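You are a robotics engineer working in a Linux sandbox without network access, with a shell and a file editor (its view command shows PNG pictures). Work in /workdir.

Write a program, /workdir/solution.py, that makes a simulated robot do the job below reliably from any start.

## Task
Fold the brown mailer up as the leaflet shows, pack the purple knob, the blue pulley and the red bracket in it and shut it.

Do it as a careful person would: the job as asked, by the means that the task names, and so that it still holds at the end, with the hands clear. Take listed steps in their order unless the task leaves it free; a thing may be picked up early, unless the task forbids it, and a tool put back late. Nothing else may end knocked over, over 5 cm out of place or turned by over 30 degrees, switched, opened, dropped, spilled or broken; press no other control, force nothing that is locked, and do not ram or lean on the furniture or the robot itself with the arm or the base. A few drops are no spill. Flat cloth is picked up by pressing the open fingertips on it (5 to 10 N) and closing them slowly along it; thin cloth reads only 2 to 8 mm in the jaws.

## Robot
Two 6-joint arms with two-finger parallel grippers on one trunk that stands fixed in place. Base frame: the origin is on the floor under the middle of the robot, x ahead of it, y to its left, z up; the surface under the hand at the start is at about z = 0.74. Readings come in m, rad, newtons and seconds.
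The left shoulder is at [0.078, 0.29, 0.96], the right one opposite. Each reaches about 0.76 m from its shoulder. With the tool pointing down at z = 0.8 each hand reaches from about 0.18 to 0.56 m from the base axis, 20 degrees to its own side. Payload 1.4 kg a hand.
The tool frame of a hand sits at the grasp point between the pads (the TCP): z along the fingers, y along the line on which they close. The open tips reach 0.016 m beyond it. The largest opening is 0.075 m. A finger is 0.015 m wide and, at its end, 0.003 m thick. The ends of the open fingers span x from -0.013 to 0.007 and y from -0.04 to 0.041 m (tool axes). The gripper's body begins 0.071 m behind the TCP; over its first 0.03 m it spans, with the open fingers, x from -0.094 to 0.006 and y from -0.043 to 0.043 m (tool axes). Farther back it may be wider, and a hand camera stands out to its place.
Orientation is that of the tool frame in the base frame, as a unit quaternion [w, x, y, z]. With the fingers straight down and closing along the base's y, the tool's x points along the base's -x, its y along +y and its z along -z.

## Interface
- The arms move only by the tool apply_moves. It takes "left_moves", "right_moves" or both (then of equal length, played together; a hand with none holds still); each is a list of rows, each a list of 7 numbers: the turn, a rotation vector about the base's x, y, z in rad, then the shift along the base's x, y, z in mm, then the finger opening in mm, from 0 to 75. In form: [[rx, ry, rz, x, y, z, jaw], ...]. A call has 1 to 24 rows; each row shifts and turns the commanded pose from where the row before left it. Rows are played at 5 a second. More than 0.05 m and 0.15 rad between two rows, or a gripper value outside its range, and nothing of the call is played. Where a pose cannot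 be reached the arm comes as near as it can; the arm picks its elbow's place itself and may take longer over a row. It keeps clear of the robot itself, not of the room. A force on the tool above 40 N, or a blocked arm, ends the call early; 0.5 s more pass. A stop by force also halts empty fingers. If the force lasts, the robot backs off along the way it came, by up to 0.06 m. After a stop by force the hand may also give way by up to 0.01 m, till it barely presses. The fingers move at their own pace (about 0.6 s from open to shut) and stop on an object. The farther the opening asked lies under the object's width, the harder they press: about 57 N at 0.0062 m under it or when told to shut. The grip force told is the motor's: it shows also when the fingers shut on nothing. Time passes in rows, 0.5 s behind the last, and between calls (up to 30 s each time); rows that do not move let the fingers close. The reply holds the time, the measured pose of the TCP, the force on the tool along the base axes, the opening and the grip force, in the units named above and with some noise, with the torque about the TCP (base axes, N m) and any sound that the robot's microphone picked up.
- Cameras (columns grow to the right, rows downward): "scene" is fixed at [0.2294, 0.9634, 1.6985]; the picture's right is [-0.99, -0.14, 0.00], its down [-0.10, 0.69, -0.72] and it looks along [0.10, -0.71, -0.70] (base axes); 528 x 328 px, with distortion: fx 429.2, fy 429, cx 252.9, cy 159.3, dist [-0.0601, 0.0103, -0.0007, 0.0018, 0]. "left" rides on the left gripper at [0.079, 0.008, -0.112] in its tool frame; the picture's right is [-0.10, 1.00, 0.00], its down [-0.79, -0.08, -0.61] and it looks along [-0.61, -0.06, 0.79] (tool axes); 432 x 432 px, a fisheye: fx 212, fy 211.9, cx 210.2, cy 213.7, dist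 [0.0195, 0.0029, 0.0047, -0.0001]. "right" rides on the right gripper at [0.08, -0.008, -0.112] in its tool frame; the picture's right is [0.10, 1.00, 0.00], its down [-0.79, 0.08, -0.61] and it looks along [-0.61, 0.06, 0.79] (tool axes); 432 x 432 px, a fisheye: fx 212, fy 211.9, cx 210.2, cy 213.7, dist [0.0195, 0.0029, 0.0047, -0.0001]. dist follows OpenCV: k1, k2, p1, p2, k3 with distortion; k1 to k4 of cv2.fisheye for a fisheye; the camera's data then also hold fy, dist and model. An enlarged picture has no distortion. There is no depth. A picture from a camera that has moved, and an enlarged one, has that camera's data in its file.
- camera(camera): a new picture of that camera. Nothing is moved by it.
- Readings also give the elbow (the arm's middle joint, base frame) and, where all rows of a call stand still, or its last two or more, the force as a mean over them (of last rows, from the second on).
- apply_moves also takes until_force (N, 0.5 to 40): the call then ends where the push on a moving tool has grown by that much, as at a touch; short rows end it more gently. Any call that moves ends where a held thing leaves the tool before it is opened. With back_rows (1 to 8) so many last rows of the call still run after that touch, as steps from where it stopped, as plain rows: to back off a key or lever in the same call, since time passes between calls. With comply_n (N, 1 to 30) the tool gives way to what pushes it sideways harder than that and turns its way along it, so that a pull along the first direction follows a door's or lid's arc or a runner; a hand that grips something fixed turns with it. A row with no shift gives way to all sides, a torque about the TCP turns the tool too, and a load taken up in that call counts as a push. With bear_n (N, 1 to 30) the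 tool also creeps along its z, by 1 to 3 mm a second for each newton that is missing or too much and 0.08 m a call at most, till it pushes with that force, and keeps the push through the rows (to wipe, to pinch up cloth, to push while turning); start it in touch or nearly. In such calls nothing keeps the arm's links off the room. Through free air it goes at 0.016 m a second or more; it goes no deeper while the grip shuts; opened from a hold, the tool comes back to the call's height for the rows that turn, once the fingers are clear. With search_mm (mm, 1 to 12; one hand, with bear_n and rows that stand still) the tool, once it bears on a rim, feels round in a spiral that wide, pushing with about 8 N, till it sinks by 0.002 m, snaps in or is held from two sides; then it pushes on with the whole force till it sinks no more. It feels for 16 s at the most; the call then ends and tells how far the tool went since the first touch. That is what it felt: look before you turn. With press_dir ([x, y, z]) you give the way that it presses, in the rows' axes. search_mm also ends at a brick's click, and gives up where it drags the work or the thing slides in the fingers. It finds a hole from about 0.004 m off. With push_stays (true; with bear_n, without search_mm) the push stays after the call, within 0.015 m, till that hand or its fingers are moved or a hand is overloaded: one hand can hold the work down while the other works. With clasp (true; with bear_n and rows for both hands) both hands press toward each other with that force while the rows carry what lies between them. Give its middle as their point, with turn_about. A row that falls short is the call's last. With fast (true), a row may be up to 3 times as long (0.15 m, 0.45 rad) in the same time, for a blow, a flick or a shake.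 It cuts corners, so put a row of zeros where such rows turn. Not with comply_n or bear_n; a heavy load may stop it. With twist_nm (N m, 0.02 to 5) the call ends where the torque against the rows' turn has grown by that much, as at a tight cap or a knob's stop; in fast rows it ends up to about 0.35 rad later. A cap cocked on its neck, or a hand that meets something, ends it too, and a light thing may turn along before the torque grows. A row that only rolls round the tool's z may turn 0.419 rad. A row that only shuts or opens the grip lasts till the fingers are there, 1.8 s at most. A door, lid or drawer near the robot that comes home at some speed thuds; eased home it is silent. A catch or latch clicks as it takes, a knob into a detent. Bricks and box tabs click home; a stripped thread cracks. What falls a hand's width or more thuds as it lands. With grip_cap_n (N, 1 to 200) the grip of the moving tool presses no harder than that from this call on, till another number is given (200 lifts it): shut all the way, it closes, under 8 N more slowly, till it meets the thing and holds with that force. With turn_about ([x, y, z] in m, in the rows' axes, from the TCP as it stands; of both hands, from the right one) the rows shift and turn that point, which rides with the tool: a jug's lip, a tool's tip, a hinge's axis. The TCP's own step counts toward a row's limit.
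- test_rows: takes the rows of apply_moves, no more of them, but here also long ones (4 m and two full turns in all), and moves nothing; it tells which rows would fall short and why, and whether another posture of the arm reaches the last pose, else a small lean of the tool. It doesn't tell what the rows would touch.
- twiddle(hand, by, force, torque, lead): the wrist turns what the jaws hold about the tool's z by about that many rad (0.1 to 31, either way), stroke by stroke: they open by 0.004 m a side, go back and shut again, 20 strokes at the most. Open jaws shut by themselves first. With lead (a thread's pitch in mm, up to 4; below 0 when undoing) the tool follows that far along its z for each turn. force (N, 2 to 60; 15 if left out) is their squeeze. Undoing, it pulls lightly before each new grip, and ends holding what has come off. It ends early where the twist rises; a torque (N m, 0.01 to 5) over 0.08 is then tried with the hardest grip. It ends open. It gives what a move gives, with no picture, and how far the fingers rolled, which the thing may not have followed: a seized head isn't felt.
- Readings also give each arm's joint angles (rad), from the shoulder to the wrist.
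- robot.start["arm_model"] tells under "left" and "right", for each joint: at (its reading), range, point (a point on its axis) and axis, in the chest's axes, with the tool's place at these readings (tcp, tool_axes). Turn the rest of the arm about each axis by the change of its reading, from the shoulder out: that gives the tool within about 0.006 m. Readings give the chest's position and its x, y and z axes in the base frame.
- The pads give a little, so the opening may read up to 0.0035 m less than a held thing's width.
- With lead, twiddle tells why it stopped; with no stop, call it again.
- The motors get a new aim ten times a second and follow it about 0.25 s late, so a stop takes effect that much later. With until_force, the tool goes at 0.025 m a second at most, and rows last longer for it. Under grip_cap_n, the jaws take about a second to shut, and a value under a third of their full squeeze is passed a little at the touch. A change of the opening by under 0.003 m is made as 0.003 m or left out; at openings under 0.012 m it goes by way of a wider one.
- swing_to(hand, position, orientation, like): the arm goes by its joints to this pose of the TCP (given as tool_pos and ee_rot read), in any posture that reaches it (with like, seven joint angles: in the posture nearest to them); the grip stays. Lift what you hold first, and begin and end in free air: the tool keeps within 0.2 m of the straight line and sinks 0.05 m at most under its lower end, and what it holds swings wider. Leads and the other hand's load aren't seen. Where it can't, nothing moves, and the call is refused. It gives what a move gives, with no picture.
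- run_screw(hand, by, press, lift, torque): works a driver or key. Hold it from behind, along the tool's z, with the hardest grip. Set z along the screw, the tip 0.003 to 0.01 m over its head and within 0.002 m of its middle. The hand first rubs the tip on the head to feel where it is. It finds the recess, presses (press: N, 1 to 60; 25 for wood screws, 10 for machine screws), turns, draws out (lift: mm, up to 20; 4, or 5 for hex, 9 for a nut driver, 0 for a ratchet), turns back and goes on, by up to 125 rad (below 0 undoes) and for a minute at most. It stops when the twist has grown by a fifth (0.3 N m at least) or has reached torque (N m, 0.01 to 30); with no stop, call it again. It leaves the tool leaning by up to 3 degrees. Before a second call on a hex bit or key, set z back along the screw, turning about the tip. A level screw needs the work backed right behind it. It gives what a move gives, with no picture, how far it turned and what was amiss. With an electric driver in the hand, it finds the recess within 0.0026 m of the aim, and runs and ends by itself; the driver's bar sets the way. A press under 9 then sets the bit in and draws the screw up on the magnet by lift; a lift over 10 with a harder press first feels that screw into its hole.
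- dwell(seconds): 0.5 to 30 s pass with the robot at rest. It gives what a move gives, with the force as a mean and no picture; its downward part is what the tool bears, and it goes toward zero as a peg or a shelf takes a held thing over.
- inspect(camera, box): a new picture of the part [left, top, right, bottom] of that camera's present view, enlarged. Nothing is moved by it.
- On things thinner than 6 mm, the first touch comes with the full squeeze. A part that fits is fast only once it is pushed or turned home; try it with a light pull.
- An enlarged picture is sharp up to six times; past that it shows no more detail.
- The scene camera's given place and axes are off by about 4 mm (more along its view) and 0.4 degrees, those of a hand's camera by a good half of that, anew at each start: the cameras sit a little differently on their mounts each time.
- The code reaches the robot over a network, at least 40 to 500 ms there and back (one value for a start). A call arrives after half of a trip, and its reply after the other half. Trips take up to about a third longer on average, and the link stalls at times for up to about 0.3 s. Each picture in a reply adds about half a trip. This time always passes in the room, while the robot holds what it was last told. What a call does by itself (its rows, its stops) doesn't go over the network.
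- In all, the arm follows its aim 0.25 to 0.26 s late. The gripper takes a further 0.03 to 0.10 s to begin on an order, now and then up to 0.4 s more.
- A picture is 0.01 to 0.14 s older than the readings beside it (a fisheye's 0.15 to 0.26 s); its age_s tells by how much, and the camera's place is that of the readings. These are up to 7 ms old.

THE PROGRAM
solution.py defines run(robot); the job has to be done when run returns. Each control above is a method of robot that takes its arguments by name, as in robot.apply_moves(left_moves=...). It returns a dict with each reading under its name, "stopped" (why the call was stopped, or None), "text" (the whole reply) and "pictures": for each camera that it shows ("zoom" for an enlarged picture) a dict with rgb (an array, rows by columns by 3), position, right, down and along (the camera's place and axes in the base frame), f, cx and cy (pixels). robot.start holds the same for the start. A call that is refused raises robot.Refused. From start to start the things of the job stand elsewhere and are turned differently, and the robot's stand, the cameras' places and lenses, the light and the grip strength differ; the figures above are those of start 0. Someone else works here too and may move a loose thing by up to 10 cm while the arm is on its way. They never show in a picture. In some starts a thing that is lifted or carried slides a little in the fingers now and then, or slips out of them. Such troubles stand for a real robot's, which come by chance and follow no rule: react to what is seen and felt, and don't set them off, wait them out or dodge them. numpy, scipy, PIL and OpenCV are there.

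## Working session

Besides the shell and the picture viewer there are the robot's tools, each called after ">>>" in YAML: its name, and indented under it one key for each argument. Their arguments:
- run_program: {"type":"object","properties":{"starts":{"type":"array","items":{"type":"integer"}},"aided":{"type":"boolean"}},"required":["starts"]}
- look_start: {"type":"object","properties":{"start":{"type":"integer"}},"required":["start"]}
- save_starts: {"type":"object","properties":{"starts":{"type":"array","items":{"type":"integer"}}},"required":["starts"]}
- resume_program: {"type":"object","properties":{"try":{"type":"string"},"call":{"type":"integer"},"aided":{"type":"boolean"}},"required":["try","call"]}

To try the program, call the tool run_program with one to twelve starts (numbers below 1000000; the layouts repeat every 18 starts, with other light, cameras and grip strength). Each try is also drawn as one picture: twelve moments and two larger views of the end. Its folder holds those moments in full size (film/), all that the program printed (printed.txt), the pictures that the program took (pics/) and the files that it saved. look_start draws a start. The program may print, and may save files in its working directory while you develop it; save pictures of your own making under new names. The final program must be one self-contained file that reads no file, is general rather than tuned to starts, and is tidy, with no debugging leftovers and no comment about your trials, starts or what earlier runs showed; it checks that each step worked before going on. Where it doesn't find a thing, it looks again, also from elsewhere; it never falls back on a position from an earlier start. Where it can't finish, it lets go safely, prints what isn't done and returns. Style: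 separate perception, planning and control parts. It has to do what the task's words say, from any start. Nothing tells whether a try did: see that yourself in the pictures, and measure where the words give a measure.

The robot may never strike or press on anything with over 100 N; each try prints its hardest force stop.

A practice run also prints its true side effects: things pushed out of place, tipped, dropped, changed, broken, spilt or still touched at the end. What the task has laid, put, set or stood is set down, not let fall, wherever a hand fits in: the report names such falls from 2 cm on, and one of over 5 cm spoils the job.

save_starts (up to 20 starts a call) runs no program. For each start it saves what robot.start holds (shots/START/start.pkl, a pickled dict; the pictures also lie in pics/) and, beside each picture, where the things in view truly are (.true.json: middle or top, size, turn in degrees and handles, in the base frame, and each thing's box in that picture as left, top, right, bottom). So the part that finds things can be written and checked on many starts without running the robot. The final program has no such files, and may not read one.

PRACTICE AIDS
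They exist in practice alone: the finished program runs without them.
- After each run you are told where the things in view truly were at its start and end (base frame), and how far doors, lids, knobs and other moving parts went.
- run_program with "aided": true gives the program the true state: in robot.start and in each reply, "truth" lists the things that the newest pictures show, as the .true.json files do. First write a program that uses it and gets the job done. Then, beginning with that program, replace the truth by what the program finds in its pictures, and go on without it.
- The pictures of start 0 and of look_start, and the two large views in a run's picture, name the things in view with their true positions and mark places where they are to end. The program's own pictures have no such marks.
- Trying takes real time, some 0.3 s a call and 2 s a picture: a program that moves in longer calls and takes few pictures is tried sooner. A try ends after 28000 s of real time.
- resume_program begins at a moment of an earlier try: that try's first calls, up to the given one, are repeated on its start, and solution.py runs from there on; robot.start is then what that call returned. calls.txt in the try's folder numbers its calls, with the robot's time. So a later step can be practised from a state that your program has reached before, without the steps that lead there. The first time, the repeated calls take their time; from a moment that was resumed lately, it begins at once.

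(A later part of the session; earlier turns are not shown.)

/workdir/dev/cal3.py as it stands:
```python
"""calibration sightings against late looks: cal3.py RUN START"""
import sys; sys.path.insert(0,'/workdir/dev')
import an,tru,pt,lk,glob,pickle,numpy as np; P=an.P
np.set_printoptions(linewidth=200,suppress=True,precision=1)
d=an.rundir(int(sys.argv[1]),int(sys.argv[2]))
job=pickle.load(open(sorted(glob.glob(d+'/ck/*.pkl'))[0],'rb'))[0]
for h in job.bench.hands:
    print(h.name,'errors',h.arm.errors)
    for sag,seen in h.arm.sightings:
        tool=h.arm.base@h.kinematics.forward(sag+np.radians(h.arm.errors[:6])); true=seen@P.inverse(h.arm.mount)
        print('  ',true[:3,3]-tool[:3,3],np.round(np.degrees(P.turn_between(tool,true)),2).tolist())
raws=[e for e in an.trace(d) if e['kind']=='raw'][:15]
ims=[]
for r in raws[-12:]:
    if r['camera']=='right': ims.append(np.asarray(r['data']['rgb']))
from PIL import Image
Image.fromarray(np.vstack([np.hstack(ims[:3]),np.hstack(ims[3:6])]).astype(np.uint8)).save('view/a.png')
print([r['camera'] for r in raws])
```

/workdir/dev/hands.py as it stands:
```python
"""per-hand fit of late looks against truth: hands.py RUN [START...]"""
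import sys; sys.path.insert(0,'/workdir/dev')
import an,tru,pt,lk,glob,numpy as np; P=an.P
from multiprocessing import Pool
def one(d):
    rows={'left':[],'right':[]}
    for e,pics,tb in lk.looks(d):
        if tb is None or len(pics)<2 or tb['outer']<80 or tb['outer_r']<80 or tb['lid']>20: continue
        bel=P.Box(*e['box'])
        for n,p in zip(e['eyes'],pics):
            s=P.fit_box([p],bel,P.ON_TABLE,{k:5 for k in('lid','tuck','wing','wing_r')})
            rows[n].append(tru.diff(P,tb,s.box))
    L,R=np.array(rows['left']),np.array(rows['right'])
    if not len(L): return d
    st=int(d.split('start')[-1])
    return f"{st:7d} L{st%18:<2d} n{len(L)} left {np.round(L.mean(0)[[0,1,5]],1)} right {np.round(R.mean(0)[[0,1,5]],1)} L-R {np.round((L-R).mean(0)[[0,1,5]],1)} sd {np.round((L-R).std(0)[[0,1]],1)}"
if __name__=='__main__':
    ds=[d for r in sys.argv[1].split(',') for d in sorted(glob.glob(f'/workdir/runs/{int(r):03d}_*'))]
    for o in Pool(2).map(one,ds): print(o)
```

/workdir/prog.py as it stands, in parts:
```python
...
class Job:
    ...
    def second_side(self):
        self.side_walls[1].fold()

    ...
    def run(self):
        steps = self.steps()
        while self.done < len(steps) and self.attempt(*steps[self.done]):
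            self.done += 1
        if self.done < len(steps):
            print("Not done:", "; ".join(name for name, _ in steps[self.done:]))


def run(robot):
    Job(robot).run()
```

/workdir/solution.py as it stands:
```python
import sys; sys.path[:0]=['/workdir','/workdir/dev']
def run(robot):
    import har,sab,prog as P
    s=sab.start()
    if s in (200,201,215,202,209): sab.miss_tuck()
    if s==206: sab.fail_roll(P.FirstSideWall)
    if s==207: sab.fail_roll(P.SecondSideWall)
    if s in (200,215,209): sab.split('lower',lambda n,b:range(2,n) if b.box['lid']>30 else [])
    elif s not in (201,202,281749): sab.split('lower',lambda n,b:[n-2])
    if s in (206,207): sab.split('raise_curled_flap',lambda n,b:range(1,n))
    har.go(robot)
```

```bash
cd /workdir && for d in runs/084_*; do echo "$d tr: $(ls $d/tr | tr '\n' ' ') rec: $(ls $d/rec | wc -l) $(ls $d/rec | tail -1) calls: $(wc -l < $d/calls.txt)"; done; df -h /workdir | tail -1; du -sh runs; cat dev/rec.py; sed -n 1,30p dev/an.py; cat dev/replay.py
```

```text
runs/084_start200 tr: 0084.pkl 0138.pkl 0154.pkl 0223.pkl 0290.pkl 0529.pkl 0574.pkl 0619.pkl 0625.pkl  rec: 625 0625.pkl calls: 625
runs/084_start201 tr: 0068.pkl 0122.pkl 0138.pkl 0207.pkl 0274.pkl 0501.pkl 0532.pkl 0563.pkl 0569.pkl  rec: 569 0569.pkl calls: 569
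runs/084_start202 tr: 0066.pkl 0120.pkl 0136.pkl 0205.pkl 0272.pkl 0497.pkl 0528.pkl 0559.pkl 0565.pkl  rec: 565 0565.pkl calls: 565
runs/084_start206 tr: 0084.pkl 0141.pkl 0157.pkl 0209.pkl 0252.pkl 0295.pkl 0338.pkl 0346.pkl  rec: 346 0346.pkl calls: 346
runs/084_start207 tr: 0066.pkl 0123.pkl 0139.pkl 0208.pkl 0258.pkl 0288.pkl 0318.pkl 0348.pkl 0356.pkl  rec: 356 0356.pkl calls: 356
runs/084_start209 tr: 0084.pkl 0138.pkl 0154.pkl 0223.pkl 0290.pkl 0529.pkl 0576.pkl 0623.pkl 0629.pkl  rec: 629 0629.pkl calls: 629
runs/084_start213 tr: 0106.pkl 0160.pkl 0166.pkl 0194.pkl 0265.pkl 0332.pkl 0379.pkl 0638.pkl 0650.pkl 0665.pkl 0671.pkl  rec: 671 0671.pkl calls: 671
runs/084_start215 tr: 0048.pkl 0102.pkl 0118.pkl 0187.pkl 0272.pkl 0511.pkl 0556.pkl 0601.pkl 0607.pkl  rec: 607 0607.pkl calls: 607
runs/084_start281749 tr: 0084.pkl 0138.pkl 0154.pkl 0223.pkl 0308.pkl 0589.pkl 0603.pkl 0609.pkl  rec: 609 0609.pkl calls: 609
runs/084_start438927 tr: 0104.pkl 0158.pkl 0174.pkl 0243.pkl 0282.pkl 0327.pkl 0554.pkl 0564.pkl 0578.pkl 0584.pkl  rec: 584 0584.pkl calls: 584
runs/084_start495030 tr: 0069.pkl 0129.pkl 0145.pkl 0214.pkl 0281.pkl  rec: 475 0475.pkl calls: 475
runs/084_start536523 tr: 0104.pkl 0116.pkl 0140.pkl 0202.pkl 0208.pkl 0223.pkl 0251.pkl 0322.pkl 0389.pkl 0771.pkl 0779.pkl  rec: 779 0779.pkl calls: 779
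/dev/vda        252G   11G   71G  13% /
8.7G	runs
import sys,pickle,glob,numpy as np
r,s,a,b=map(int,sys.argv[1:5]); d=glob.glob(f'/workdir/runs/{r:03d}_*start{s}')[0]
for n in range(a,b+1):
    name,kw,rep=pickle.load(open(f'{d}/rec/{n:04d}.pkl','rb'))
    if name in('test_rows','camera'): continue
    if isinstance(rep,str): print(n,name,'REFUSED',rep); continue
    o={k:v for k,v in kw.items() if not k.endswith('_moves')}
    print(n,name[:5],o if name!='swing_to' else '',' | '.join(f"{h[0]} jaw{kw[h+'_moves'][-1][6] if h+'_moves' in kw else -1:.1f} w{1000*rep[h+'_grip_width']:.1f} g{rep[h+'_grip_force']:.1f} F{np.round(rep[h+'_wrist_force']).astype(int)}" for h in('left','right')),rep.get('stopped') or '',rep.get('heard') or '')
"""trace analysis"""
import sys,glob,pickle,numpy as np,cv2
sys.path[:0]=['/workdir','/workdir/dev']
import prog as P, tru
def rundir(r,s): return glob.glob(f'/workdir/runs/{int(r):03d}_start{s}')[0]
def trace(d): return [e for f in sorted(glob.glob(d+'/tr/*.pkl')) for e in pickle.load(open(f,'rb'))]
def ck(d,name): return pickle.load(open(glob.glob(d+f'/ck/*_{name}.pkl')[0],'rb'))[0]
def dirs(r): return sorted(glob.glob(f'/workdir/runs/{int(r):03d}_start*'),key=lambda d:int(d.split('start')[-1]))
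def startno(d): return int(d.split('start')[-1])
"""replays the survey of a run on its saved pictures"""
from an import *
class R:
    def __init__(s,d):
        s.start=pickle.load(open(f'/workdir/shots/{startno(d)%18}/start.pkl','rb')); s.tr=trace(d); s.i=0
    def nxt(s,kind,**kw):
        while not(s.tr[s.i]['kind']==kind and all(s.tr[s.i][k]==v for k,v in kw.items())): s.i+=1
        s.i+=1; return s.tr[s.i-1]
    def camera(s,camera):
        i=s.i
        if s.tr[i]['kind']=='raw' and s.tr[i]['camera']==camera: s.i+=1; e=s.tr[i]
        else: e=next((e for e in s.tr[i:i+3] if e['kind']=='raw' and e['camera']==camera),None) or s.nxt('raw',camera=camera)
        return {'pictures':{camera:e['data']}}
class B(P.Bench):
    def move(s,aims,*a,**k):
        e=s.driver.robot.nxt('move')
        for h in s.hands: h.joints=h.aim_joints=e['hands'][h.name]['joints']
```

```bash
cd /workdir && cp prog.py dev/prog_084.py && cp solution.py dev/stub_084.py && cat > dev/retrace.py <<'EOF'
"""rebuilds lost trace files of a run from its recorded replies: retrace.py RUN START (needs that run's prog.py)"""
import sys,os,glob,shutil,importlib.util
sys.path[:0]=['/workdir','/workdir/dev']
r,s=int(sys.argv[1]),int(sys.argv[2]); d=f'/workdir/runs/{r:03d}_start{s}'; t=f'/tmp/re/{r:03d}_start{s}'
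shutil.rmtree(t,ignore_errors=True); os.makedirs(t); os.chdir(t)
import har
last=len(glob.glob(d+'/rec/*.pkl')); ck=sorted(glob.glob(d+'/ck/*second_side.pkl'))[0]
class Refused(Exception): pass
class Dummy:
    start=None; Refused=Refused
    def __getattr__(s,n): return None
go0=har.go
def go(robot):
    har.S['from']=d; har.S['upto']=last; har.record=lambda *a:None
    go0(robot,ck=ck[len('/workdir/runs/'):])
har.go=go
spec=importlib.util.spec_from_file_location('stub',d+'/solution.py'); m=importlib.util.module_from_spec(spec); spec.loader.exec_module(m)
m.run(Dummy())
for f in glob.glob(t+'/tr/*.pkl'):
    if not os.path.exists(d+'/tr/'+os.path.basename(f)): shutil.copy(f,d+'/tr/'); print('restored',os.path.basename(f),os.path.getsize(f)>>20,'MB')
EOF
for s in 495030 281749; do OMP_NUM_THREADS=1 python3 dev/retrace.py 84 $s > /tmp/re_$s.log 2>&1 & done; wait; tail -5 /tmp/re_*.log
```

```text
tail: option used in invalid context -- 5
```

```bash
cd /workdir && cat /tmp/re_*.log | cut -c1-200; for s in 495030 281749; do echo "== $s"; python3 dev/pt.py 84 $s 0 9999 L,T 2>/dev/null | awk '/hold_down/{f=1} f' | cut -c1-200 | head -14; done; (for s in 200 201 202 209 215 213 438927 536523; do echo $s; done | OMP_NUM_THREADS=1 xargs -P2 -I{} python3 dev/retrace.py 84 {} | grep -v "^While\|^Not done" )
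```

```text
While shutting the lid: a wing has met the top of its wall
While shutting the lid: a wing has met the top of its wall
While shutting the lid: the left hand missed the front wall: it closed to 0.0 mm
While shutting the lid: the left hand missed the front wall: it closed to 0.0 mm
Not done: shutting the lid
t 903.5 calls 609 cpu 22
restored 0493.pkl 6 MB
restored 0403.pkl 6 MB
restored 0575.pkl 6 MB
t 753.5 calls 475 cpu 7
restored 0475.pkl 7 MB
restored 0376.pkl 6 MB
== 495030
456 715s hold_down:2330 T(367,-12,4) d[-3,14,0,0,0,1] L0 T69 |R e-4,-3,-5 r1 w0.0
458 717s hold_down:2332 T(367,-12,4) d[-3,14,0,0,0,1] L0 T69 |R e-4,-4,-6 r2 w0.0
460 720s lower:2341 T(367,-12,4) d[-3,14,0,0,0,1] L0 T69 |L e1,-1,-1 r0 w32.1
462 725s lower:2343 T(367,-11,4) d[-3,14,0,0,0,1] L44/1 T138/71 |L e17,3,11 r4 w33.8
464 727s lower:2343 T(367,-12,4) d[-3,14,0,0,0,0] L62/72 T136/115 |L e14,2,11 r4 w38.4
466 729s lower:2348 T(364,-11,4) d[-6,15,0,0,0,0] L71/77 T102 |L e11,2,-2 r2 w62.6 |R e0,-1,1 r0 w0.0
468 732s press_home:2353 T(359,-7,4) d[-11,19,0,0,0,0] L91 T89/92 |L e4,7,-6 r2 w62.4
471 750s press_home:2355 T(359,-7,4) d[-11,19,0,0,0,0] L91 T89/92 |L e5,2,0 r0 w62.6
473 754s press_home:2356 T(359,-7,4) d[-11,19,0,0,0,0] L91 T89/92 |L e0,2,-2 r0 w62.6 |R e-1,1,3 r0 w0.0
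475 754s LOOK press_home:2356 T(359,-7,4) d[-2,13,0,0,0,0] L91 T89 wR92/104 fit 464 0.88
   # 475 STEP shutting the lid True
475 754s shutting the lid T(359,-7,4) d[-2,13,0,0,0,0] L91 T89
== 281749
483 712s hold_down:2330 T(368,-39,-5) d[-3,2,0,0,0,-1] L-0 T69 |L e-3,1,-2 r0 w0.0
485 713s hold_down:2332 T(368,-39,-5) d[-3,2,0,0,0,-1] L-0 T69 |L e-5,1,-4 r1 w0.0
487 716s lower:2341 T(368,-39,-5) d[-3,2,0,0,0,-1] L-0 T69 |R e1,0,1 r1 w32.2
489 722s lower:2343 T(368,-39,-5) d[-3,2,0,0,0,-1] L44/72 T134/115 |R e28,7,26 r8 w40.8
   # 491 apply_moves stop stopped in row 7 (right hand): the held thing left the tool; the commanded pose is now the measured one heard None 
493 728s lower:2345 T(346,-41,-14) d[-25,-1,0,0,0,-10] L14/20 T83 |R e-4,1,-5 r2 w32.0
   # 493 SETBACK Setback('a wing has met the top of its wall')
495 731s withdraw:1489 T(347,-35,-14) d[-24,5,0,0,0,-10] L13/20 T83 |L e-5,3,-4 r1 w30.0 |R e-5,1,-4 r2 w43.9
497 736s come_forward:1497 T(347,-35,-14) d[-24,5,0,0,0,-10] L13/20 T83 |R e-2,0,-1 r1 w43.9
499 740s take_stock:1506 T(347,-35,-14) d[-25,5,0,0,0,-10] L13/20 T83 |L e-1,5,-2 r2 w30.0 |R e-4,0,-3 r1 w43.9
503 741s LOOK take_stock:1506 T(347,-35,-14) d[-3,2,0,0,0,0] L13 T83 w96/90 wR93/78 fit 469 0.92
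505 746s bend_flaps:2284 T(347,-35,-14) d[-3,2,0,0,0,0] L13 T83 |L e0,0,0 r0 w30.0 |R e-1,0,0 r0 w43.9
507 746s LOOK bend_flaps:2284 T(347,-35,-14) d[-3,1,0,0,0,0] L13 T83 w96/90 wR93/77 fit 453 0.89
509 751s take_front_wall:2036 T(348,-37,-14) d[-1,-1,0,0,0,0] L14 T83 |L e-1,1,-3 r0 w40.0
t 914.4 calls 569 cpu 22
restored 0371.pkl 6 MB
restored 0470.pkl 7 MB
t 901.7 calls 625 cpu 22
restored 0484.pkl 7 MB
restored 0385.pkl 6 MB
t 867.0 calls 565 cpu 21
restored 0367.pkl 6 MB
restored 0466.pkl 7 MB
t 892.8 calls 629 cpu 21
restored 0484.pkl 7 MB
restored 0385.pkl 6 MB
t 869.9 calls 607 cpu 21
restored 0367.pkl 6 MB
restored 0466.pkl 7 MB
t 1105.1 calls 671 cpu 34
restored 0435.pkl 8 MB
restored 0485.pkl 7 MB
restored 0577.pkl 6 MB
t 957.8 calls 584 cpu 26
restored 0422.pkl 6 MB
restored 0512.pkl 6 MB
t 1225.9 calls 779 cpu 27
restored 0484.pkl 6 MB
restored 0660.pkl 6 MB
restored 0576.pkl 6 MB
restored 0747.pkl 7 MB
```

```bash
cd /workdir && OMP_NUM_THREADS=1 python3 dev/hands.py 84; for s in 536523 213 438927; do echo "== $s"; python3 dev/pt.py 84 $s 0 9999 L,T 2>/dev/null | awk '/hold_down/{f=1} f' | cut -c1-170 | head -7; done; for s in 536523 213 438927; do python3 dev/cal3.py 84 $s | head -14; done
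```

```text
    200 L2  n4 left [-5.5 -4.4  0.6] right [-5.8 -1.9 -0.1] L-R [ 0.2 -2.5  0.7] sd [0.6 1.3]
    201 L3  n4 left [  9.4 -13.5  -0. ] right [  8.6 -10.6  -0.2] L-R [ 0.7 -2.8  0.2] sd [0.7 1.1]
    202 L4  n4 left [12.  10.1  0.5] right [12.4 12.   0.2] L-R [-0.3 -1.9  0.3] sd [0.7 1.4]
/workdir/runs/084_start206
/workdir/runs/084_start207
    209 L11 n4 left [-5.9 10.7 -0.1] right [-4.9 13.7 -0.8] L-R [-1.  -3.   0.6] sd [1.2 0.9]
    213 L15 n11 left [ 10.2 -43.1  -5.4] right [ 10.8 -37.8  -5.4] L-R [-0.6 -5.3  0. ] sd [1.8 4.3]
    215 L17 n4 left [-16.6   8.1   0.6] right [-16.3  10.9  -0.1] L-R [-0.3 -2.8  0.6] sd [0.9 0.8]
 281749 L13 n8 left [-2.6  0.5  0. ] right [-1.3  4.7 -0.2] L-R [-1.2 -4.2  0.2] sd [1.2 1.4]
 438927 L15 n5 left [ 10.8 -42.2  -2.2] right [ 10.3 -37.9  -2.2] L-R [ 0.5 -4.4  0.1] sd [0.4 3.8]
 495030 L12 n4 left [-2.5 11.8  0.7] right [-2.1 15.7  0.2] L-R [-0.4 -3.9  0.4] sd [0.7 1.1]
 536523 L15 n12 left [11.9 -1.   0.8] right [12.3  3.4  0.7] L-R [-0.4 -4.4  0.1] sd [3.8 2.2]
== 536523
564 879s hold_down:2330 T(380,43,3) d[12,-11,0,0,0,0] L-0 T68 |R e-4,-2,-4 r1 w0.0
566 881s hold_down:2332 T(380,43,3) d[12,-11,0,0,0,0] L-0 T68 |R e-5,-2,-6 r1 w0.0
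568 884s lower:2341 T(380,43,3) d[12,-11,0,0,0,0] L-0 T68 |L e0,1,1 r0 w32.3
570 889s lower:2343 T(380,43,3) d[12,-11,0,0,0,0] L36/2 T144/66 |L e24,0,17 r6 w32.3
572 891s lower:2343 T(380,43,3) d[12,-11,0,0,0,0] L43/72 T136/115 |L e28,-3,26 r8 w39.4
   # 574 apply_moves stop stopped in row 9 (left hand): the held thing left the tool; the commanded pose is now the measured one heard None 
576 897s lower:2345 T(393,47,4) d[25,-7,80,0,3,1] L10/20 T147/85 |L e0,3,-4 r1 w30.7
== 213
565 924s hold_down:2330 T(371,50,3) d[3,-1,0,0,0,0] L-0 T69 |R e-13,-13,-21 r5 w0.0
567 928s hold_down:2330 T(371,50,3) d[3,-1,0,0,0,0] L-0 T69 |R e-4,-3,-3 r1 w0.0
569 930s hold_down:2332 T(371,50,3) d[3,-1,1,0,0,0] L-0 T69 |R e-6,-4,-5 r2 w0.0
571 933s lower:2341 T(371,50,3) d[3,-1,0,0,0,0] L-0 T69 |L e-1,2,-1 r0 w32.4
573 938s lower:2343 T(371,50,3) d[3,-1,0,0,0,0] L41/2 T140/67 |L e17,2,14 r5 w33.5
575 940s lower:2343 T(371,50,3) d[3,-1,0,0,0,0] L57/72 T137/115 |L e16,1,15 r5 w40.3
577 946s lower:2345 T(362,52,7) d[-6,2,0,0,0,4] B89 L22 T83 |L e-2,0,0 r1 w31.0
== 438927
502 827s hold_down:2330 T(376,45,4) d[8,-7,0,0,0,1] L0 T68 |R e-3,-2,-3 r1 w0.0
504 828s hold_down:2332 T(376,45,4) d[8,-6,0,0,0,1] L0 T68 |R e-3,-3,-4 r1 w0.0
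506 832s lower:2341 T(376,45,4) d[8,-6,0,0,0,1] L0 T68 |L e-1,1,1 r0 w32.3
508 836s lower:2343 T(376,45,4) d[7,-6,0,0,0,1] L42/1 T142/68 |L e17,1,13 r5 w32.5
510 839s lower:2343 T(376,45,4) d[7,-6,0,0,0,1] L56/72 T139/115 |L e17,-1,16 r5 w38.5
512 845s lower:2345 T(364,48,10) d[-4,-3,0,0,0,6] L20 T83 |L e-3,-2,-2 r1 w32.0
   # 512 SETBACK Setback('a wing has met the top of its wall')
left errors [-0.  -0.2  0.2  0.7 -1.1  1.4 -6.4 14.8  0.4 -0.1 -0.4  0.3  1.1 -0.2 -1.1 -0.3  0.1  0.1]
   [0.4 0.3 0.1] [-0.01, -0.11, -0.08]
   [-0.6  0.7 -0.4] [-0.18, 0.18, 0.21]
   [ 0.6 -1.   0. ] [0.16, -0.03, -0.04]
   [0.8 0.3 0.5] [-0.01, -0.08, 0.14]
   [-1.1 -0.4 -0.2] [0.06, -0.05, -0.09]
   [-0.2 -0.1 -0.1] [-0.04, 0.06, -0.11]
right errors [-0.  -0.1  0.1  0.3 -1.9  0.8 -7.7  8.1 -4.7  0.  -0.9 -0.3  2.9 -0.2  0.9  0.   0.1 -0.1]
   [-0.7  0.3  1.3] [-0.06, -0.07, 0.1]
   [-0.5 -0.2  0.2] [-0.12, 0.02, 0.07]
   [ 0.6 -0.3  0.5] [0.13, -0.02, -0.14]
   [ 0.6  0.2 -1.5] [-0.02, -0.06, -0.09]
   [-0.1  0.1 -0.6] [0.04, -0.0, 0.03]
['left', 'left', 'left', 'left', 'right', 'right', 'right', 'right', 'left', 'right', 'left', 'right', 'left', 'right', 'left']
left errors [-0.  -0.2  0.2  0.7 -1.2  1.3  1.9  5.  -0.   0.  -0.5  0.4  0.2 -2.   0.1 -0.2  0.1  0.1]
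   [0.3 0.2 0. ] [-0.01, -0.01, -0.15]
   [-0.8  0.8 -0.3] [-0.09, 0.2, 0.23]
   [ 0.9 -1.   0. ] [0.12, -0.09, 0.01]
   [0.5 0.4 0.4] [-0.07, -0.19, 0.13]
   [-0.9 -0.3 -0.2] [0.01, 0.01, -0.04]
   [-0.1 -0.1  0. ] [0.02, 0.03, -0.14]
right errors [-0.  -0.1  0.2  0.3 -1.9  0.7  1.9 -1.4 -4.4 -0.  -1.  -0.1  1.  -1.5  1.5 -0.1 -0.  -0.1]
   [-1.   0.3  0.8] [-0.06, -0.06, 0.04]
   [-0.3 -0.4  0.2] [-0.03, 0.06, 0.12]
   [ 0.6 -0.3  0.1] [0.14, -0.09, -0.12]
   [ 0.8  0.1 -0.7] [-0.11, -0.03, -0.08]
   [-0.1  0.3 -0.4] [0.05, 0.01, 0.04]
left errors [-0.  -0.1  0.2  0.6 -1.3  1.2 -1.6 11.7  0.7  0.1 -0.3  0.1  3.2  0.3  4.5 -0.2  0.2 -0.1]
   [0.  0.4 0.2] [0.01, 0.01, 0.04]
   [-0.4  0.6 -0.2] [-0.08, 0.22, 0.11]
   [ 0.4 -1.4  0.2] [0.21, -0.03, 0.06]
   [1.1 0.4 0.4] [-0.05, -0.17, 0.22]
   [-0.6 -0.4 -0.5] [-0.02, -0.05, -0.24]
   [-0.4  0.1 -0.1] [-0.05, -0.0, -0.22]
right errors [-0.  -0.1  0.4  0.  -1.8  0.9 -3.1  3.7 -3.2  0.1 -0.8 -0.3  0.2  1.2  1.8 -0.1 -0.  -0.1]
   [-1.2  0.6  1.2] [-0.12, -0.08, 0.09]
   [-0.1 -0.5  0.2] [-0.02, -0.02, 0.11]
   [0.8 0.  0.8] [0.03, 0.0, -0.1]
   [ 1.   0.2 -1.7] [0.05, -0.02, -0.1]
   [-0.6 -0.3 -0.6] [0.03, 0.01, -0.0]
['left', 'left', 'left', 'left', 'right', 'right', 'right', 'right', 'left', 'right', 'left', 'left', 'left', 'left', 'right']Traceback (most recent call last):
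  File "/workdir/dev/cal3.py", line 17, in <module>
    Image.fromarray(np.vstack([np.hstack(ims[:3]),np.hstack(ims[3:6])]).astype(np.uint8)).save('view/a.png')
                    ~~~~~~~~~^^^^^^^^^^^^^^^^^^^^^^^^^^^^^^^^^^^^^^^^^^
    return _nx.concatenate(arrs, 0, dtype=dtype, casting=casting)
           ~~~~~~~~~~~~~~~^^^^^^^^^^^^^^^^^^^^^^^^^^^^^^^^^^^^^^^
ValueError: all the input array dimensions except for the concatenation axis must match exactly, but along dimension 1, the array at index 0 has size 1296 and the array at index 1 has size 864
```

```bash
cd /workdir && python3 dev/pt.py 84 536523 100 225 | cut -c1-190
```

```text
101 139s set_down:2139 T(252,252,18) d[9,-16,0,0,0,0] |R e-3,1,-4 r1 w43.5
103 143s set_down:2143 T(252,252,18) d[9,-16,0,0,0,0] |R e0,0,2 r0 w52.5
   # 104 STEP making room True
104 143s making room T(252,252,18) d[9,-16,0,0,0,0]
106 147s pry_wing:1650 T(252,252,18) d[9,-16,0,0,0,0] |L e-1,0,-1 r0 w0.0 |R e1,3,5 r11 w46.4
108 147s LOOK pry_wing:1652 T(252,252,18) d[9,-15,0,0,0,0] fit 233 0.97
110 151s pry_wing:1661 T(252,252,18) d[9,-15,0,0,0,0] |L e-4,2,-3 r1 w0.0 |R e-4,-2,2 r15 w46.1
112 156s pry_wing:1666 T(252,252,18) d[9,-16,0,0,0,0] |L e-4,2,-2 r1 w0.0 |R e-4,0,-2 r16 w46.4
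116 163s pry_wing:1669 T(255,251,20) d[11,-17,0,0,0,2] |R e10,-23,-9 r4 w0.0
   # 116 SETBACK Setback('the right hand missed the wing: it closed to 0.0 mm')
118 166s withdraw:1489 T(256,253,20) d[12,-15,1,0,0,3] |L e2,-4,0 r1 w29.8 |R e1,-2,-3 r0 w30.1
120 169s take_stock:1506 T(256,253,20) d[12,-16,1,0,0,3] |L e-2,0,1 r0 w29.8 |R e2,1,0 r0 w30.1
122 169s LOOK take_stock:1506 T(256,253,20) d[8,-16,1,0,0,0] fit 233 0.98
124 175s pry_wing:1650 T(256,253,20) d[9,-16,1,0,0,0] |L e0,0,1 r0 w0.0 |R e-1,-1,1 r12 w46.1
126 175s LOOK pry_wing:1652 T(256,253,20) d[7,-15,1,0,0,0] fit 232 0.97
128 179s pry_wing:1661 T(256,253,20) d[7,-15,0,0,0,0] |L e-3,3,-2 r1 w0.0 |R e-1,0,2 r18 w46.1
130 183s pry_wing:1666 T(256,253,20) d[7,-14,0,0,0,0] wR11/17 |L e-4,3,-2 r1 w0.0 |R e-2,-2,-2 r19 w46.1
134 190s pry_wing:1669 T(256,253,21) d[8,-15,0,0,0,0] wR35 |R e-4,1,1 r1 w2.2
138 198s bring_to_place:1684 T(257,253,21) d[8,-15,0,0,0,1] |L e-7,2,1 r1 w0.0 |R e-3,0,2 r1 w2.2
   # 140 apply_moves stop stopped in row 3 (left hand): the force on the tool passed its limit at 40 N (the readings are from after the stop); the commanded pose is now the measured one hear
140 199s bring_to_place:1689 T(258,261,19) d[12,-8,1,0,0,-1] B3 |R e0,0,0 r0 w2.2
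   # 140 SETBACK Setback('stopped in row 3 (left hand): the force on the tool passed its limit at 40 N (the readings are from after the stop); the commanded pose is now the measured one')
142 202s withdraw:1489 T(256,260,19) d[10,-8,1,0,0,-1] |L e-5,2,-4 r1 w29.8
144 204s withdraw:1489 T(255,260,19) d[9,-8,0,0,0,-1] B-0 wR18/35 |R e2,-3,-7 r0 w30.1
146 207s take_stock:1506 T(255,260,19) d[9,-8,0,0,0,-1] |L e-8,5,-6 r2 w29.8 |R e3,-1,-4 r1 w30.1
150 209s LOOK take_stock:1506 T(255,260,19) d[10,-14,0,0,0,0] fit 224 0.97
152 215s pry_wing:1650 T(255,260,19) d[10,-14,1,0,0,0] |L e2,-1,0 r0 w0.0 |R e2,2,1 r13 w46.1
154 215s LOOK pry_wing:1652 T(255,260,19) d[7,-15,1,0,0,0] fit 230 0.97
156 219s pry_wing:1661 T(255,260,19) d[7,-15,1,0,0,0] |L e-4,1,-3 r1 w0.0 |R e-1,0,3 r19 w46.1
160 226s pry_wing:1669 T(256,260,19) d[7,-16,1,0,0,0] wR35 |R e-3,0,0 r1 w2.2
164 233s bring_to_place:1684 T(257,261,19) d[8,-15,0,0,0,0] |L e-5,1,1 r1 w0.0 |R e-3,1,1 r1 w2.2
166 236s bring_to_place:1689 T(257,261,19) d[8,-15,0,0,0,0] B62 L6 wR23/10 |R e3,-1,-6 r2 w2.2
169 247s bring_to_place:1691 T(257,261,19) d[8,-15,0,0,0,0] B51 |R e0,-4,-5 r2 w2.2
171 250s bring_to_place:1693 T(256,265,17) d[9,-10,3,0,-1,-1] wR20 |L e1,0,1 r1 w0.0 |R e-1,-3,-3 r1 w2.2
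173 255s bring_to_place:1697 T(386,97,-6) d[7,-3,4,0,-2,-1] B46/50 |L e1,0,-2 r0 w0.0 |R e-6,0,-3 r2 w2.2
174 255s LOOK bring_to_place:1699 T(386,97,-6) d[13,-9,0,0,0,0] fit 123 0.99
176 260s crease_back:1712 T(388,96,-6) d[15,-10,2,0,-2,1] B49 |L e-4,2,0 r1 w0.0 |R e-5,-1,-4 r1 w2.2
178 262s crease_back:1713 T(388,95,-6) d[14,-10,0,0,0,0] B90/94 wR6 |R e3,0,-5 r1 w2.2
180 266s crease_back:1714 T(387,95,-6) d[14,-11,0,0,0,0] |L e0,0,-1 r0 w0.0 |R e2,-1,-6 r1 w2.2
182 269s crease_back:1718 T(380,95,-6) d[7,-11,0,0,0,0] B134 L-1/3 wR0 |L e1,-2,1 r0 w0.0 |R e-4,-3,-3 r1 w2.2
184 272s crease_back:1726 T(380,95,-6) d[7,-11,0,0,0,0] |L e-4,0,-1 r1 w0.0 |R e-5,-3,-3 r1 w2.2
186 274s crease_back:1728 T(379,96,-6) d[5,-11,0,0,0,1] B137 be-4/0 beR-4/0 |L e-2,1,-3 r1 w0.0 |R e-2,-4,-2 r0 w2.2
188 276s crease_back:1728 T(375,98,-5) d[2,-9,0,0,0,2] B140 be-8/0 beR-8/0 |L e-6,2,-3 r1 w0.0 |R e-2,-2,-1 r1 w2.2
190 279s crease_back:1728 T(375,98,-5) d[2,-9,0,0,0,2] B144 wR-3 be-16/0 beR-16/0 |L e-7,3,-3 r2 w0.0 |R e-1,-2,1 r2 w2.2
192 281s crease_back:1728 T(375,99,-5) d[2,-8,0,0,0,2] B147 be-24/0 beR-24/0 |L e-8,3,-3 r2 w0.0 |R e2,-3,4 r5 w2.2
194 282s crease_back:1731 T(376,99,-3) d[3,-8,0,0,0,3] wR-20/0 be-28/0 beR-28/0 |R e4,-4,1 r1 w2.2
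197 295s crease_back:1733 T(374,98,-2) d[0,-9,0,0,0,4] B142/136 L-5 wR2 be-20/-24 beR-20/-24 |L e2,-1,1 r0 w0.0 |R e-4,-3,-6 r1 w2.2
199 298s crease_back:1736 T(383,100,-5) d[9,-7,5,2,0,2] B90 L-0 |L e0,-1,-1 r0 w0.0 |R e-2,-3,-5 r1 w2.2
201 300s crease_back:1738 T(384,100,-5) d[10,-6,5,3,0,1] |L e-1,0,-1 r0 w0.0 |R e-2,-3,-4 r1 w2.2
202 300s LOOK crease_back:1738 T(384,100,-5) d[13,0,5,3,0,0] fit 107 0.83
   # 202 STEP folding the back wall True
202 300s folding the back wall T(384,100,-5) d[13,0,5,3,0,0]
204 304s fold_front:1748 T(415,84,-37) d[40,16,11,-2,2,-14] B74/70 wR-5/3 |L e1,1,-1 r3 w45.8 |R e0,-2,-3 r1 w2.2
205 304s LOOK fold_front:1752 T(415,83,-37) d[16,-3,4,-1,-1,-2] wR-5/3 fit 77 0.96
207 308s fork_front:1782 T(415,83,-37) d[17,-3,3,-1,-1,-2] |L e1,-1,-5 r10 w45.8 |R e1,-2,-4 r1 w2.2
208 308s LOOK fork_front:1783 T(415,83,-37) d[17,-3,3,-1,-1,-2] wR-5/3 fit 35 0.97
   # 208 SETBACK Setback('the mailer is not to be made out')
210 311s withdraw:1489 T(415,83,-37) d[17,-3,3,-1,-1,-2] |L e2,1,2 r22 w57.9
212 316s withdraw:1489 T(417,79,-32) d[49,1,-114,3,-13,3] B71/74 wR-3/3 beR-14/-20 |R e0,-1,0 r0 w29.8
214 320s come_forward:1497 T(417,79,-32) d[49,1,-114,3,-13,3] |R e0,0,-2 r0 w29.8
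216 323s take_stock:1506 T(417,79,-32) d[49,1,-114,3,-13,3] |L e0,0,-2 r1 w57.9 |R e0,1,1 r0 w29.8
218 323s LOOK take_stock:1506 T(417,79,-32) d[18,-2,0,0,0,0] L-2/-8 fit 254 0.95
220 331s pinch_raised_wing:1677 T(415,81,-33) d[15,-2,2,0,1,-1] |R e1,0,2 r0 w2.2
222 334s fold_front:1748 T(426,89,-39) d[46,25,20,4,1,-16] |L e1,0,-2 r2 w46.1 |R e1,-2,-4 r1 w2.2
223 334s LOOK fold_front:1752 T(426,89,-39) d[46,25,20,4,1,-16] L-1/-8 fit 39 0.93
   # 223 SETBACK Setback('the mailer is not to be made out')
225 338s withdraw:1489 T(426,89,-39) d[47,25,20,4,1,-16] |L e2,0,0 r18 w57.9
```

```bash
cd /workdir; python3 dev/pt.py 84 213 355 440 | cut -c1-200 | head -48; echo; python3 dev/pt.py 84 438927 270 300 | cut -c1-200
```

```text
355 593s grip:2130 T(374,52,1) d[4,-1,0,0,0,0] F89 B90 o90 oR90 t80 tR82 i99 iR97 fe90 feR90 be90 beR90 |L e-1,-2,-1 r0 w43.9
357 598s put_in:2189 T(374,52,1) d[3,-1,0,0,0,0] |L e-3,1,-3 r1 w43.9
359 601s put_in:2190 T(374,52,1) d[3,-1,0,0,0,0] |L e-4,1,-4 r1 w43.9 |R e1,-2,-2 r0 w64.4
360 601s LOOK put_in:2190 T(374,52,1) d[5,2,0,0,0,0] fit 164 0.90
362 605s put_in:2192 T(374,52,1) d[5,2,0,0,0,0] |L e-4,1,-4 r1 w43.9 |R e0,-3,-1 r1 w64.4
364 609s put_in:2193 T(374,52,1) d[5,2,0,0,0,0] |L e-2,0,-1 r1 w43.9
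366 612s set_down:2139 T(374,52,1) d[5,2,0,0,0,0] |L e-3,2,-1 r1 w43.9
368 616s set_down:2143 T(374,52,1) d[5,2,0,0,0,0] |L e0,0,0 r0 w52.9
371 619s put_in:2195 T(374,52,1) d[5,2,0,0,0,0] |L e-1,-1,-2 r0 w52.9
373 621s put_in:2186 T(374,52,1) d[5,2,0,0,0,0] |L e-1,0,-2 r0 w64.1 |R e1,-3,-1 r0 w64.4
376 625s pick:2107 T(374,52,1) d[5,2,0,0,0,0] |L e-3,-2,-3 r1 w64.1
   # 379 apply_moves stop stopped in row 8 (left hand): the force on the tool passed its limit at 40 N (the readings are from after the stop); the commanded pose is now the measured one heard None 
379 628s grip:2125 T(374,52,1) d[5,2,0,0,0,0] |L e0,0,0 r0 w64.1
   # 379 SETBACK Setback('stopped in row 8 (left hand): the force on the tool passed its limit at 40 N (the readings are from after the stop); the commanded pose is now the measured one')
381 631s withdraw:1489 T(374,52,1) d[6,2,0,0,0,0] |L e-3,0,0 r0 w74.9 |R e1,1,1 r0 w74.9
383 636s take_stock:1506 T(374,52,1) d[5,2,0,0,0,0] |L e0,1,-1 r0 w74.9 |R e2,0,-2 r0 w74.9
387 638s LOOK take_stock:1506 T(374,52,1) d[4,0,0,0,0,0] fit 336 0.88
389 643s pack:2437 T(374,52,1) d[4,0,0,0,0,0] |L e0,0,-2 r0 w74.9 |R e1,0,-1 r0 w74.9
391 643s LOOK pack:2437 T(374,52,1) d[4,-3,0,0,0,0] fit 314 0.86
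393 648s put_in:2186 T(374,52,1) d[5,-3,0,0,0,0] |L e-1,0,-2 r1 w63.0 |R e0,0,-1 r0 w63.0
396 653s pick:2107 T(374,52,1) d[5,-3,0,0,0,0] |L e-1,0,-1 r0 w63.0
399 656s grip:2125 T(374,52,1) d[5,-3,0,0,0,0] |L e-4,-2,0 r0 w62.6
401 659s grip:2126 T(374,52,1) d[5,-3,0,0,0,0] |L e-2,-2,0 r0 w41.0
403 661s grip:2130 T(374,52,1) d[5,-3,0,0,0,0] |L e-2,-2,1 r0 w40.7
405 665s put_in:2189 T(374,52,1) d[5,-3,0,0,0,0] |L e-2,0,-2 r0 w40.7
407 669s put_in:2190 T(374,52,1) d[4,-3,0,0,0,0] |L e-3,0,-2 r0 w40.7 |R e0,1,-2 r0 w63.0
408 669s LOOK put_in:2190 T(374,52,1) d[6,1,0,0,0,0] fit 170 0.92
410 673s put_in:2192 T(374,52,1) d[6,1,0,0,0,0] |L e-2,-1,-2 r0 w40.7 |R e-1,-2,-2 r0 w63.0
412 677s put_in:2193 T(374,52,1) d[6,1,0,0,0,0] |L e-1,1,-2 r0 w40.7
414 680s set_down:2139 T(374,52,1) d[6,1,0,0,0,0] |L e-4,2,2 r1 w40.7
416 684s set_down:2143 T(374,52,1) d[6,1,0,0,0,0] |L e-1,0,-1 r0 w49.7
419 688s put_in:2195 T(374,52,1) d[6,1,0,0,0,0] |L e-1,-2,-2 r0 w49.7
421 690s search_part:1612 T(374,52,1) d[6,1,0,0,0,0] |L e-1,-1,-2 r1 w74.9 |R e-2,-1,-1 r0 w74.9
425 693s search_part:1612 T(374,52,1) d[6,1,0,0,0,0] |L e-2,0,-2 r0 w74.9 |R e0,-1,-2 r0 w74.9
429 698s search_part:1612 T(374,52,1) d[6,1,0,0,0,0] |L e2,0,0 r0 w74.9 |R e0,0,-1 r0 w74.9
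433 704s search_part:1612 T(374,52,1) d[6,1,0,0,0,0] |L e-4,-1,-1 r0 w74.9 |R e-2,0,0 r0 w74.9
   # 435 SETBACK Setback('the blue pulley is not in sight')
437 708s withdraw:1489 T(374,52,1) d[6,1,0,0,0,0] |L e1,0,1 r15 w74.9 |R e1,-1,1 r16 w74.9
439 714s take_stock:1506 T(374,52,1) d[6,1,0,0,0,0] |L e-1,1,-4 r1 w74.9 |R e-1,0,-3 r1 w74.9

271 458s fold_ears:1865 T(389,116,0) d[8,-7,0,0,0,0] F89 B89 oR90 tR81 iR100 fe92 feR90 be99/90 beR90 |L e-2,-2,1 r0 w0.0 |R e-4,0,-3 r1 w8.5
272 458s LOOK fold_ears:1865 T(389,116,0) d[8,-6,0,0,0,1] be99/90 fit 153 0.99
274 463s lift_flap:1888 T(389,116,0) d[7,-5,-1,-1,0,1] |L e-3,-5,-1 r1 w0.0 |R e0,-1,-1 r1 w8.5
276 465s lift_flap:1889 T(389,116,0) d[7,-6,-1,-1,0,1] |L e0,-1,1 r0 w0.0 |R e0,-1,-1 r1 w8.5
278 467s lift_flap:1890 T(390,119,0) d[8,-3,2,1,0,0] o20/28 t8/0 i7/0 |L e-3,0,-4 r1 w0.0 |R e-3,1,-2 r1 w8.5
280 470s lift_flap:1891 T(389,119,0) d[8,-3,2,1,0,0] o38/46 |L e-3,-2,-2 r1 w0.0 |R e-4,1,-2 r1 w8.5
   # 282 apply_moves stop stopped in row 8 (left hand): the arm was blocked; the commanded pose is now the measured one heard None 
282 472s lift_flap:1892 T(390,119,0) d[8,-3,0,0,0,0] o18/46 t2 i2 |L e0,0,0 r0 w0.0 |R e0,0,0 r0 w8.5
   # 282 SETBACK Setback('stopped in row 8 (left hand): the arm was blocked; the commanded pose is now the measured one')
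284 475s withdraw:1489 T(390,119,0) d[8,-3,-1,0,0,0] |L e0,1,1 r0 w30.0
286 478s withdraw:1489 T(390,119,0) d[8,-3,0,0,0,0] |R e-2,1,-3 r1 w29.5
288 481s take_stock:1506 T(390,119,0) d[8,-3,0,0,0,0] |L e-1,0,0 r0 w30.0 |R e-2,-1,-3 r1 w29.5
292 483s LOOK take_stock:1506 T(390,119,0) d[8,-5,0,0,0,1] be99/90 fit 347 0.97
294 490s slide_by_wall:2053 T(390,119,0) d[8,-5,0,0,0,1] |R e1,0,1 r0 w29.5
295 490s LOOK slide_by_wall:2053 T(390,119,0) d[10,-6,0,0,0,0] be99/91 fit 189 0.94
297 496s take_side_wall:2044 T(390,118,1) d[10,-8,1,0,0,1] |R e-2,-1,-1 r0 w8.5
299 497s slide_by_wall:2059 T(390,118,1) d[10,-7,1,0,0,1] |L e-3,-1,-1 r0 w30.0 |R e-2,-1,-1 r0 w8.5
```

```bash
cd /workdir && sed -n '/^def take_front_wall/,/^class Lid/p' src/7_steps.py
```

```text
def take_front_wall(bench, hand, v):
    grip, pose, front = FrontGrip(hand, v), bench.box.pose, bench.box["front"]
    astride = grip.aim(pose, front, jaw=40)
    off = astride.backed_off(60, 30)
    bench.move({hand: [bench.reach(hand).beside(off, (0, 130, 40)), off, astride]})
    bench.move({hand: [astride.but(jaw=12), astride.but(jaw=0), astride.but(jaw=0), grip.aim(pose, front, down(10))]}, wait=2)
    bench.confirm_hold(hand, "front wall", ONE_CARD)


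def take_side_wall(bench, hand):
    reach, turn = bench.reach(hand), attitude(0, -28)
    astride = reach.tip((-5, WALL_V, 24), turn, 40, step=14)
    bench.move({hand: [reach.tip((-40, 110, 130), turn, 40), reach.tip((-25, WALL_V, 85), turn, 40), astride,
                       astride.but(jaw=15), reach.tip((-5, WALL_V, 24), turn)]}, wait=3)
    bench.confirm_hold(hand, "side wall", DOUBLE_WALL)


def slide_by_wall(bench, hand, place):
    """Slides the box by its finished wall on this hand's side, and keeps it pressed down there."""
    helper = bench.other(hand)
    if not hand.hold:
        bench.look_out([hand])
        take_side_wall(bench, hand)
    if helper.hold:
        bench.release(helper, 36, 60)
    start, grip = bench.box.pose, inverse(bench.box.pose) @ hand.aim.pose
    lookout = Reach(helper, start).pose(LOOKOUT, helper.aim.jaw, step=40)
    bench.move({helper: [lookout]})
    way = [shift(z=3) @ start, shift(z=3) @ place, place]
    bench.move({hand: [Aim(pose @ grip, step=16) for pose in way] + [Aim(place @ grip, push=down(10))],
                helper: [Reach(helper, place).pose(LOOKOUT, helper.aim.jaw, step=16)]}, pose=place)
    bench.look([helper])


class Porter:
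    """Moves the parts: out of the way before the folding, and into the box after it."""

    GRIP_HEIGHT = 2

    def __init__(self, bench, layout):
        self.bench, self.layout = bench, layout
        self.packed, self.carried = [], None

    def others(self, part):
        return [pose for name, pose in self.bench.parts.items() if name != part.name]

    def sight(self, part, hand, within):
        """Looks for a part round the place where it should be."""
        return find_part([self.bench.driver.picture(hand)], part, ONE_SIGHTING, self.bench.parts[part.name][:3, 3], within)

    def find_dropped(self):
        if self.carried:
            self.bench.parts[self.carried.name] = Survey(self.bench).search_part(self.carried)
            self.carried = None

    def choose_grasp(self, part, box):
        """The best grasp to which the robot finds the way clear, and that way down to where the hand looks."""
        bench, pose, refused = self.bench, self.bench.parts[part.name], []
        hand, room, place = self.layout.hand_for(pose), Room(bench.mat, self.others(part), box), pose[:3, 3]
        leans = Room.LEANS + ((-12,) if box is None else ())
        bench.come_forward(bench.other(hand))
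        for _ in range(12):
            grasp = room.best_grasp(hand, place, grips_of(part, pose), leans, refused)[0]
            way = grasp.way_from(hand.aim, place, Room.HOVER, Room.OPENING, 40) + [grasp.aim(place, 70, Room.OPENING)]
            if bench.driver.is_clear(hand, way + [grasp.aim(place, 0, Room.OPENING, step=20)]):
                return grasp, way
            refused.append(grasp)
        raise Setback(f"no hand gets at the {part.name}")

    def pick(self, part, box=None):
        """Takes the part from the table and returns the grasp."""
        bench = self.bench
        for _ in range(6):
            believed = bench.parts[part.name]
            grasp, way = self.choose_grasp(part, box)
            bench.move({grasp.hand: way}, wait=2)
            seen = self.sight(part, grasp.hand, 160)
            if seen is not None:
                bench.parts[part.name] = seen
                yaw, ahead = min(grips_of(part, seen), key=lambda grip: abs(grip[0] - grasp.yaw))
                if np.linalg.norm((seen - believed)[:3, 3]) < 15 and abs(yaw - grasp.yaw) < 20:
                    grasp = replace(grasp, yaw=yaw, ahead=ahead)
                    if self.grip(part, grasp):
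                        return grasp
            bench.move({grasp.hand: [way[-2]]})
            if seen is None:
                bench.parts[part.name] = Survey(bench).search_part(part)
        raise Setback(f"the {part.name} cannot be taken")

    def grip(self, part, grasp):
        """Tells whether the jaws hold the part; they shut lightly first, so that a miss does not fling it."""
        bench, hand, place = self.bench, grasp.hand, self.bench.parts[part.name][:3, 3]
        astride = grasp.aim(place, self.GRIP_HEIGHT, Room.OPENING, step=8)
        bench.move({hand: [grasp.aim(place, 35, Room.OPENING), astride]}, wait=1)
        bench.move({hand: [astride.but(jaw=0)]}, wait=6, grip=10)
        if not A_PART[0] < hand.width < A_PART[1]:
            bench.move({hand: [astride, astride, grasp.aim(place, 35, Room.OPENING)]})
            return False
        bench.move({hand: [hand.aim]}, wait=2)
        self.carried = part
        bench.confirm_hold(hand, part.name, A_PART)
        return True

    def set_down(self, part, grasp, place, yaw, floor=0):
        """Lowers the held part until it stands, opens the jaws a little, leaves and looks where it is."""
        bench, hand = self.bench, grasp.hand
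        height = floor + self.GRIP_HEIGHT
        bench.move({hand: [grasp.aim(place, height + 22, step=14), grasp.aim(place, height, step=6),
                           grasp.aim(place, height, push=down(4))]}, wait=1)
        opened = grasp.aim(place, height, hand.width + 9)
        hand.hold = None
        bench.move({hand: [opened.but(jaw=0), opened, opened, grasp.aim(place, 40, opened.jaw, step=12),
                           grasp.aim(place, Room.HOVER, opened.jaw)]}, wait=2)
        bench.parts[part.name] = on_table(*place[:2], yaw)
        seen = self.sight(part, hand, 80)
        if seen is not None:
            bench.parts[part.name], self.carried = seen, None

    def clear_the_way(self):
        self.find_dropped()
        for part in PARTS * 2:
            if self.layout.in_the_way(part, self.bench.parts[part.name]):
                self.put_aside(part)
                self.find_dropped()

    def put_aside(self, part):
        bench = self.bench
        grasp = self.pick(part)
        origin = bench.parts[part.name]
        spot, setting = self.layout.waiting_place(grasp, origin[:3, 3], self.others(part))
        for height in (Room(bench.mat).carrying_height(origin[:3, 3], spot), Room.HOVER):
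            lifted = grasp.aim(origin[:3, 3], height, step=14)
            way = [lifted] + setting.way_from(lifted, spot, height, step=20)
            if bench.driver.is_clear(grasp.hand, way):
                break
        bench.move({grasp.hand: way})
        self.set_down(part, setting, spot, heading(origin) + setting.yaw - grasp.yaw)

    def is_inside(self, part):
        u, v, _ = transform(inverse(self.bench.box.pose), self.bench.parts[part.name][:3, 3])
        return abs(u) < BACK_U and abs(v) < WING_V

    def pack_all(self):
        self.find_dropped()
        for part in PARTS[len(self.packed):]:
            if not self.is_inside(part):
                self.put_in(part)
                self.find_dropped()
            if not self.is_inside(part):
                raise Setback(f"the {part.name} did not land in the box")
            self.packed.append(part)

    def put_in(self, part):
        bench = self.bench
        bench.move({hand: [beside_box(hand, bench.box.pose, Room.OPENING)] for hand in bench.hands})
        grasp = self.pick(part, bench.box.pose)
        hand, helper, origin = grasp.hand, bench.other(grasp.hand), bench.parts[part.name]
        bench.move({hand: [grasp.aim(origin[:3, 3], Room.HOVER, step=14), beside_box(hand, bench.box.pose)]})
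        bench.look_out([helper])
        placing, place = packing_grasp(grasp, bench.box.pose, part.slot)
        bench.move({helper: [beside_box(helper, bench.box.pose, Room.OPENING)]})
        bench.move({hand: [placing.aim(place - 6 * bench.box.pose[:3, 0], 80, step=20)]})
        self.set_down(part, placing, place, heading(origin) + placing.yaw - grasp.yaw, CARD)
        bench.move({hand: [beside_box(hand, bench.box.pose, hand.aim.jaw)]})


class Lid:
```

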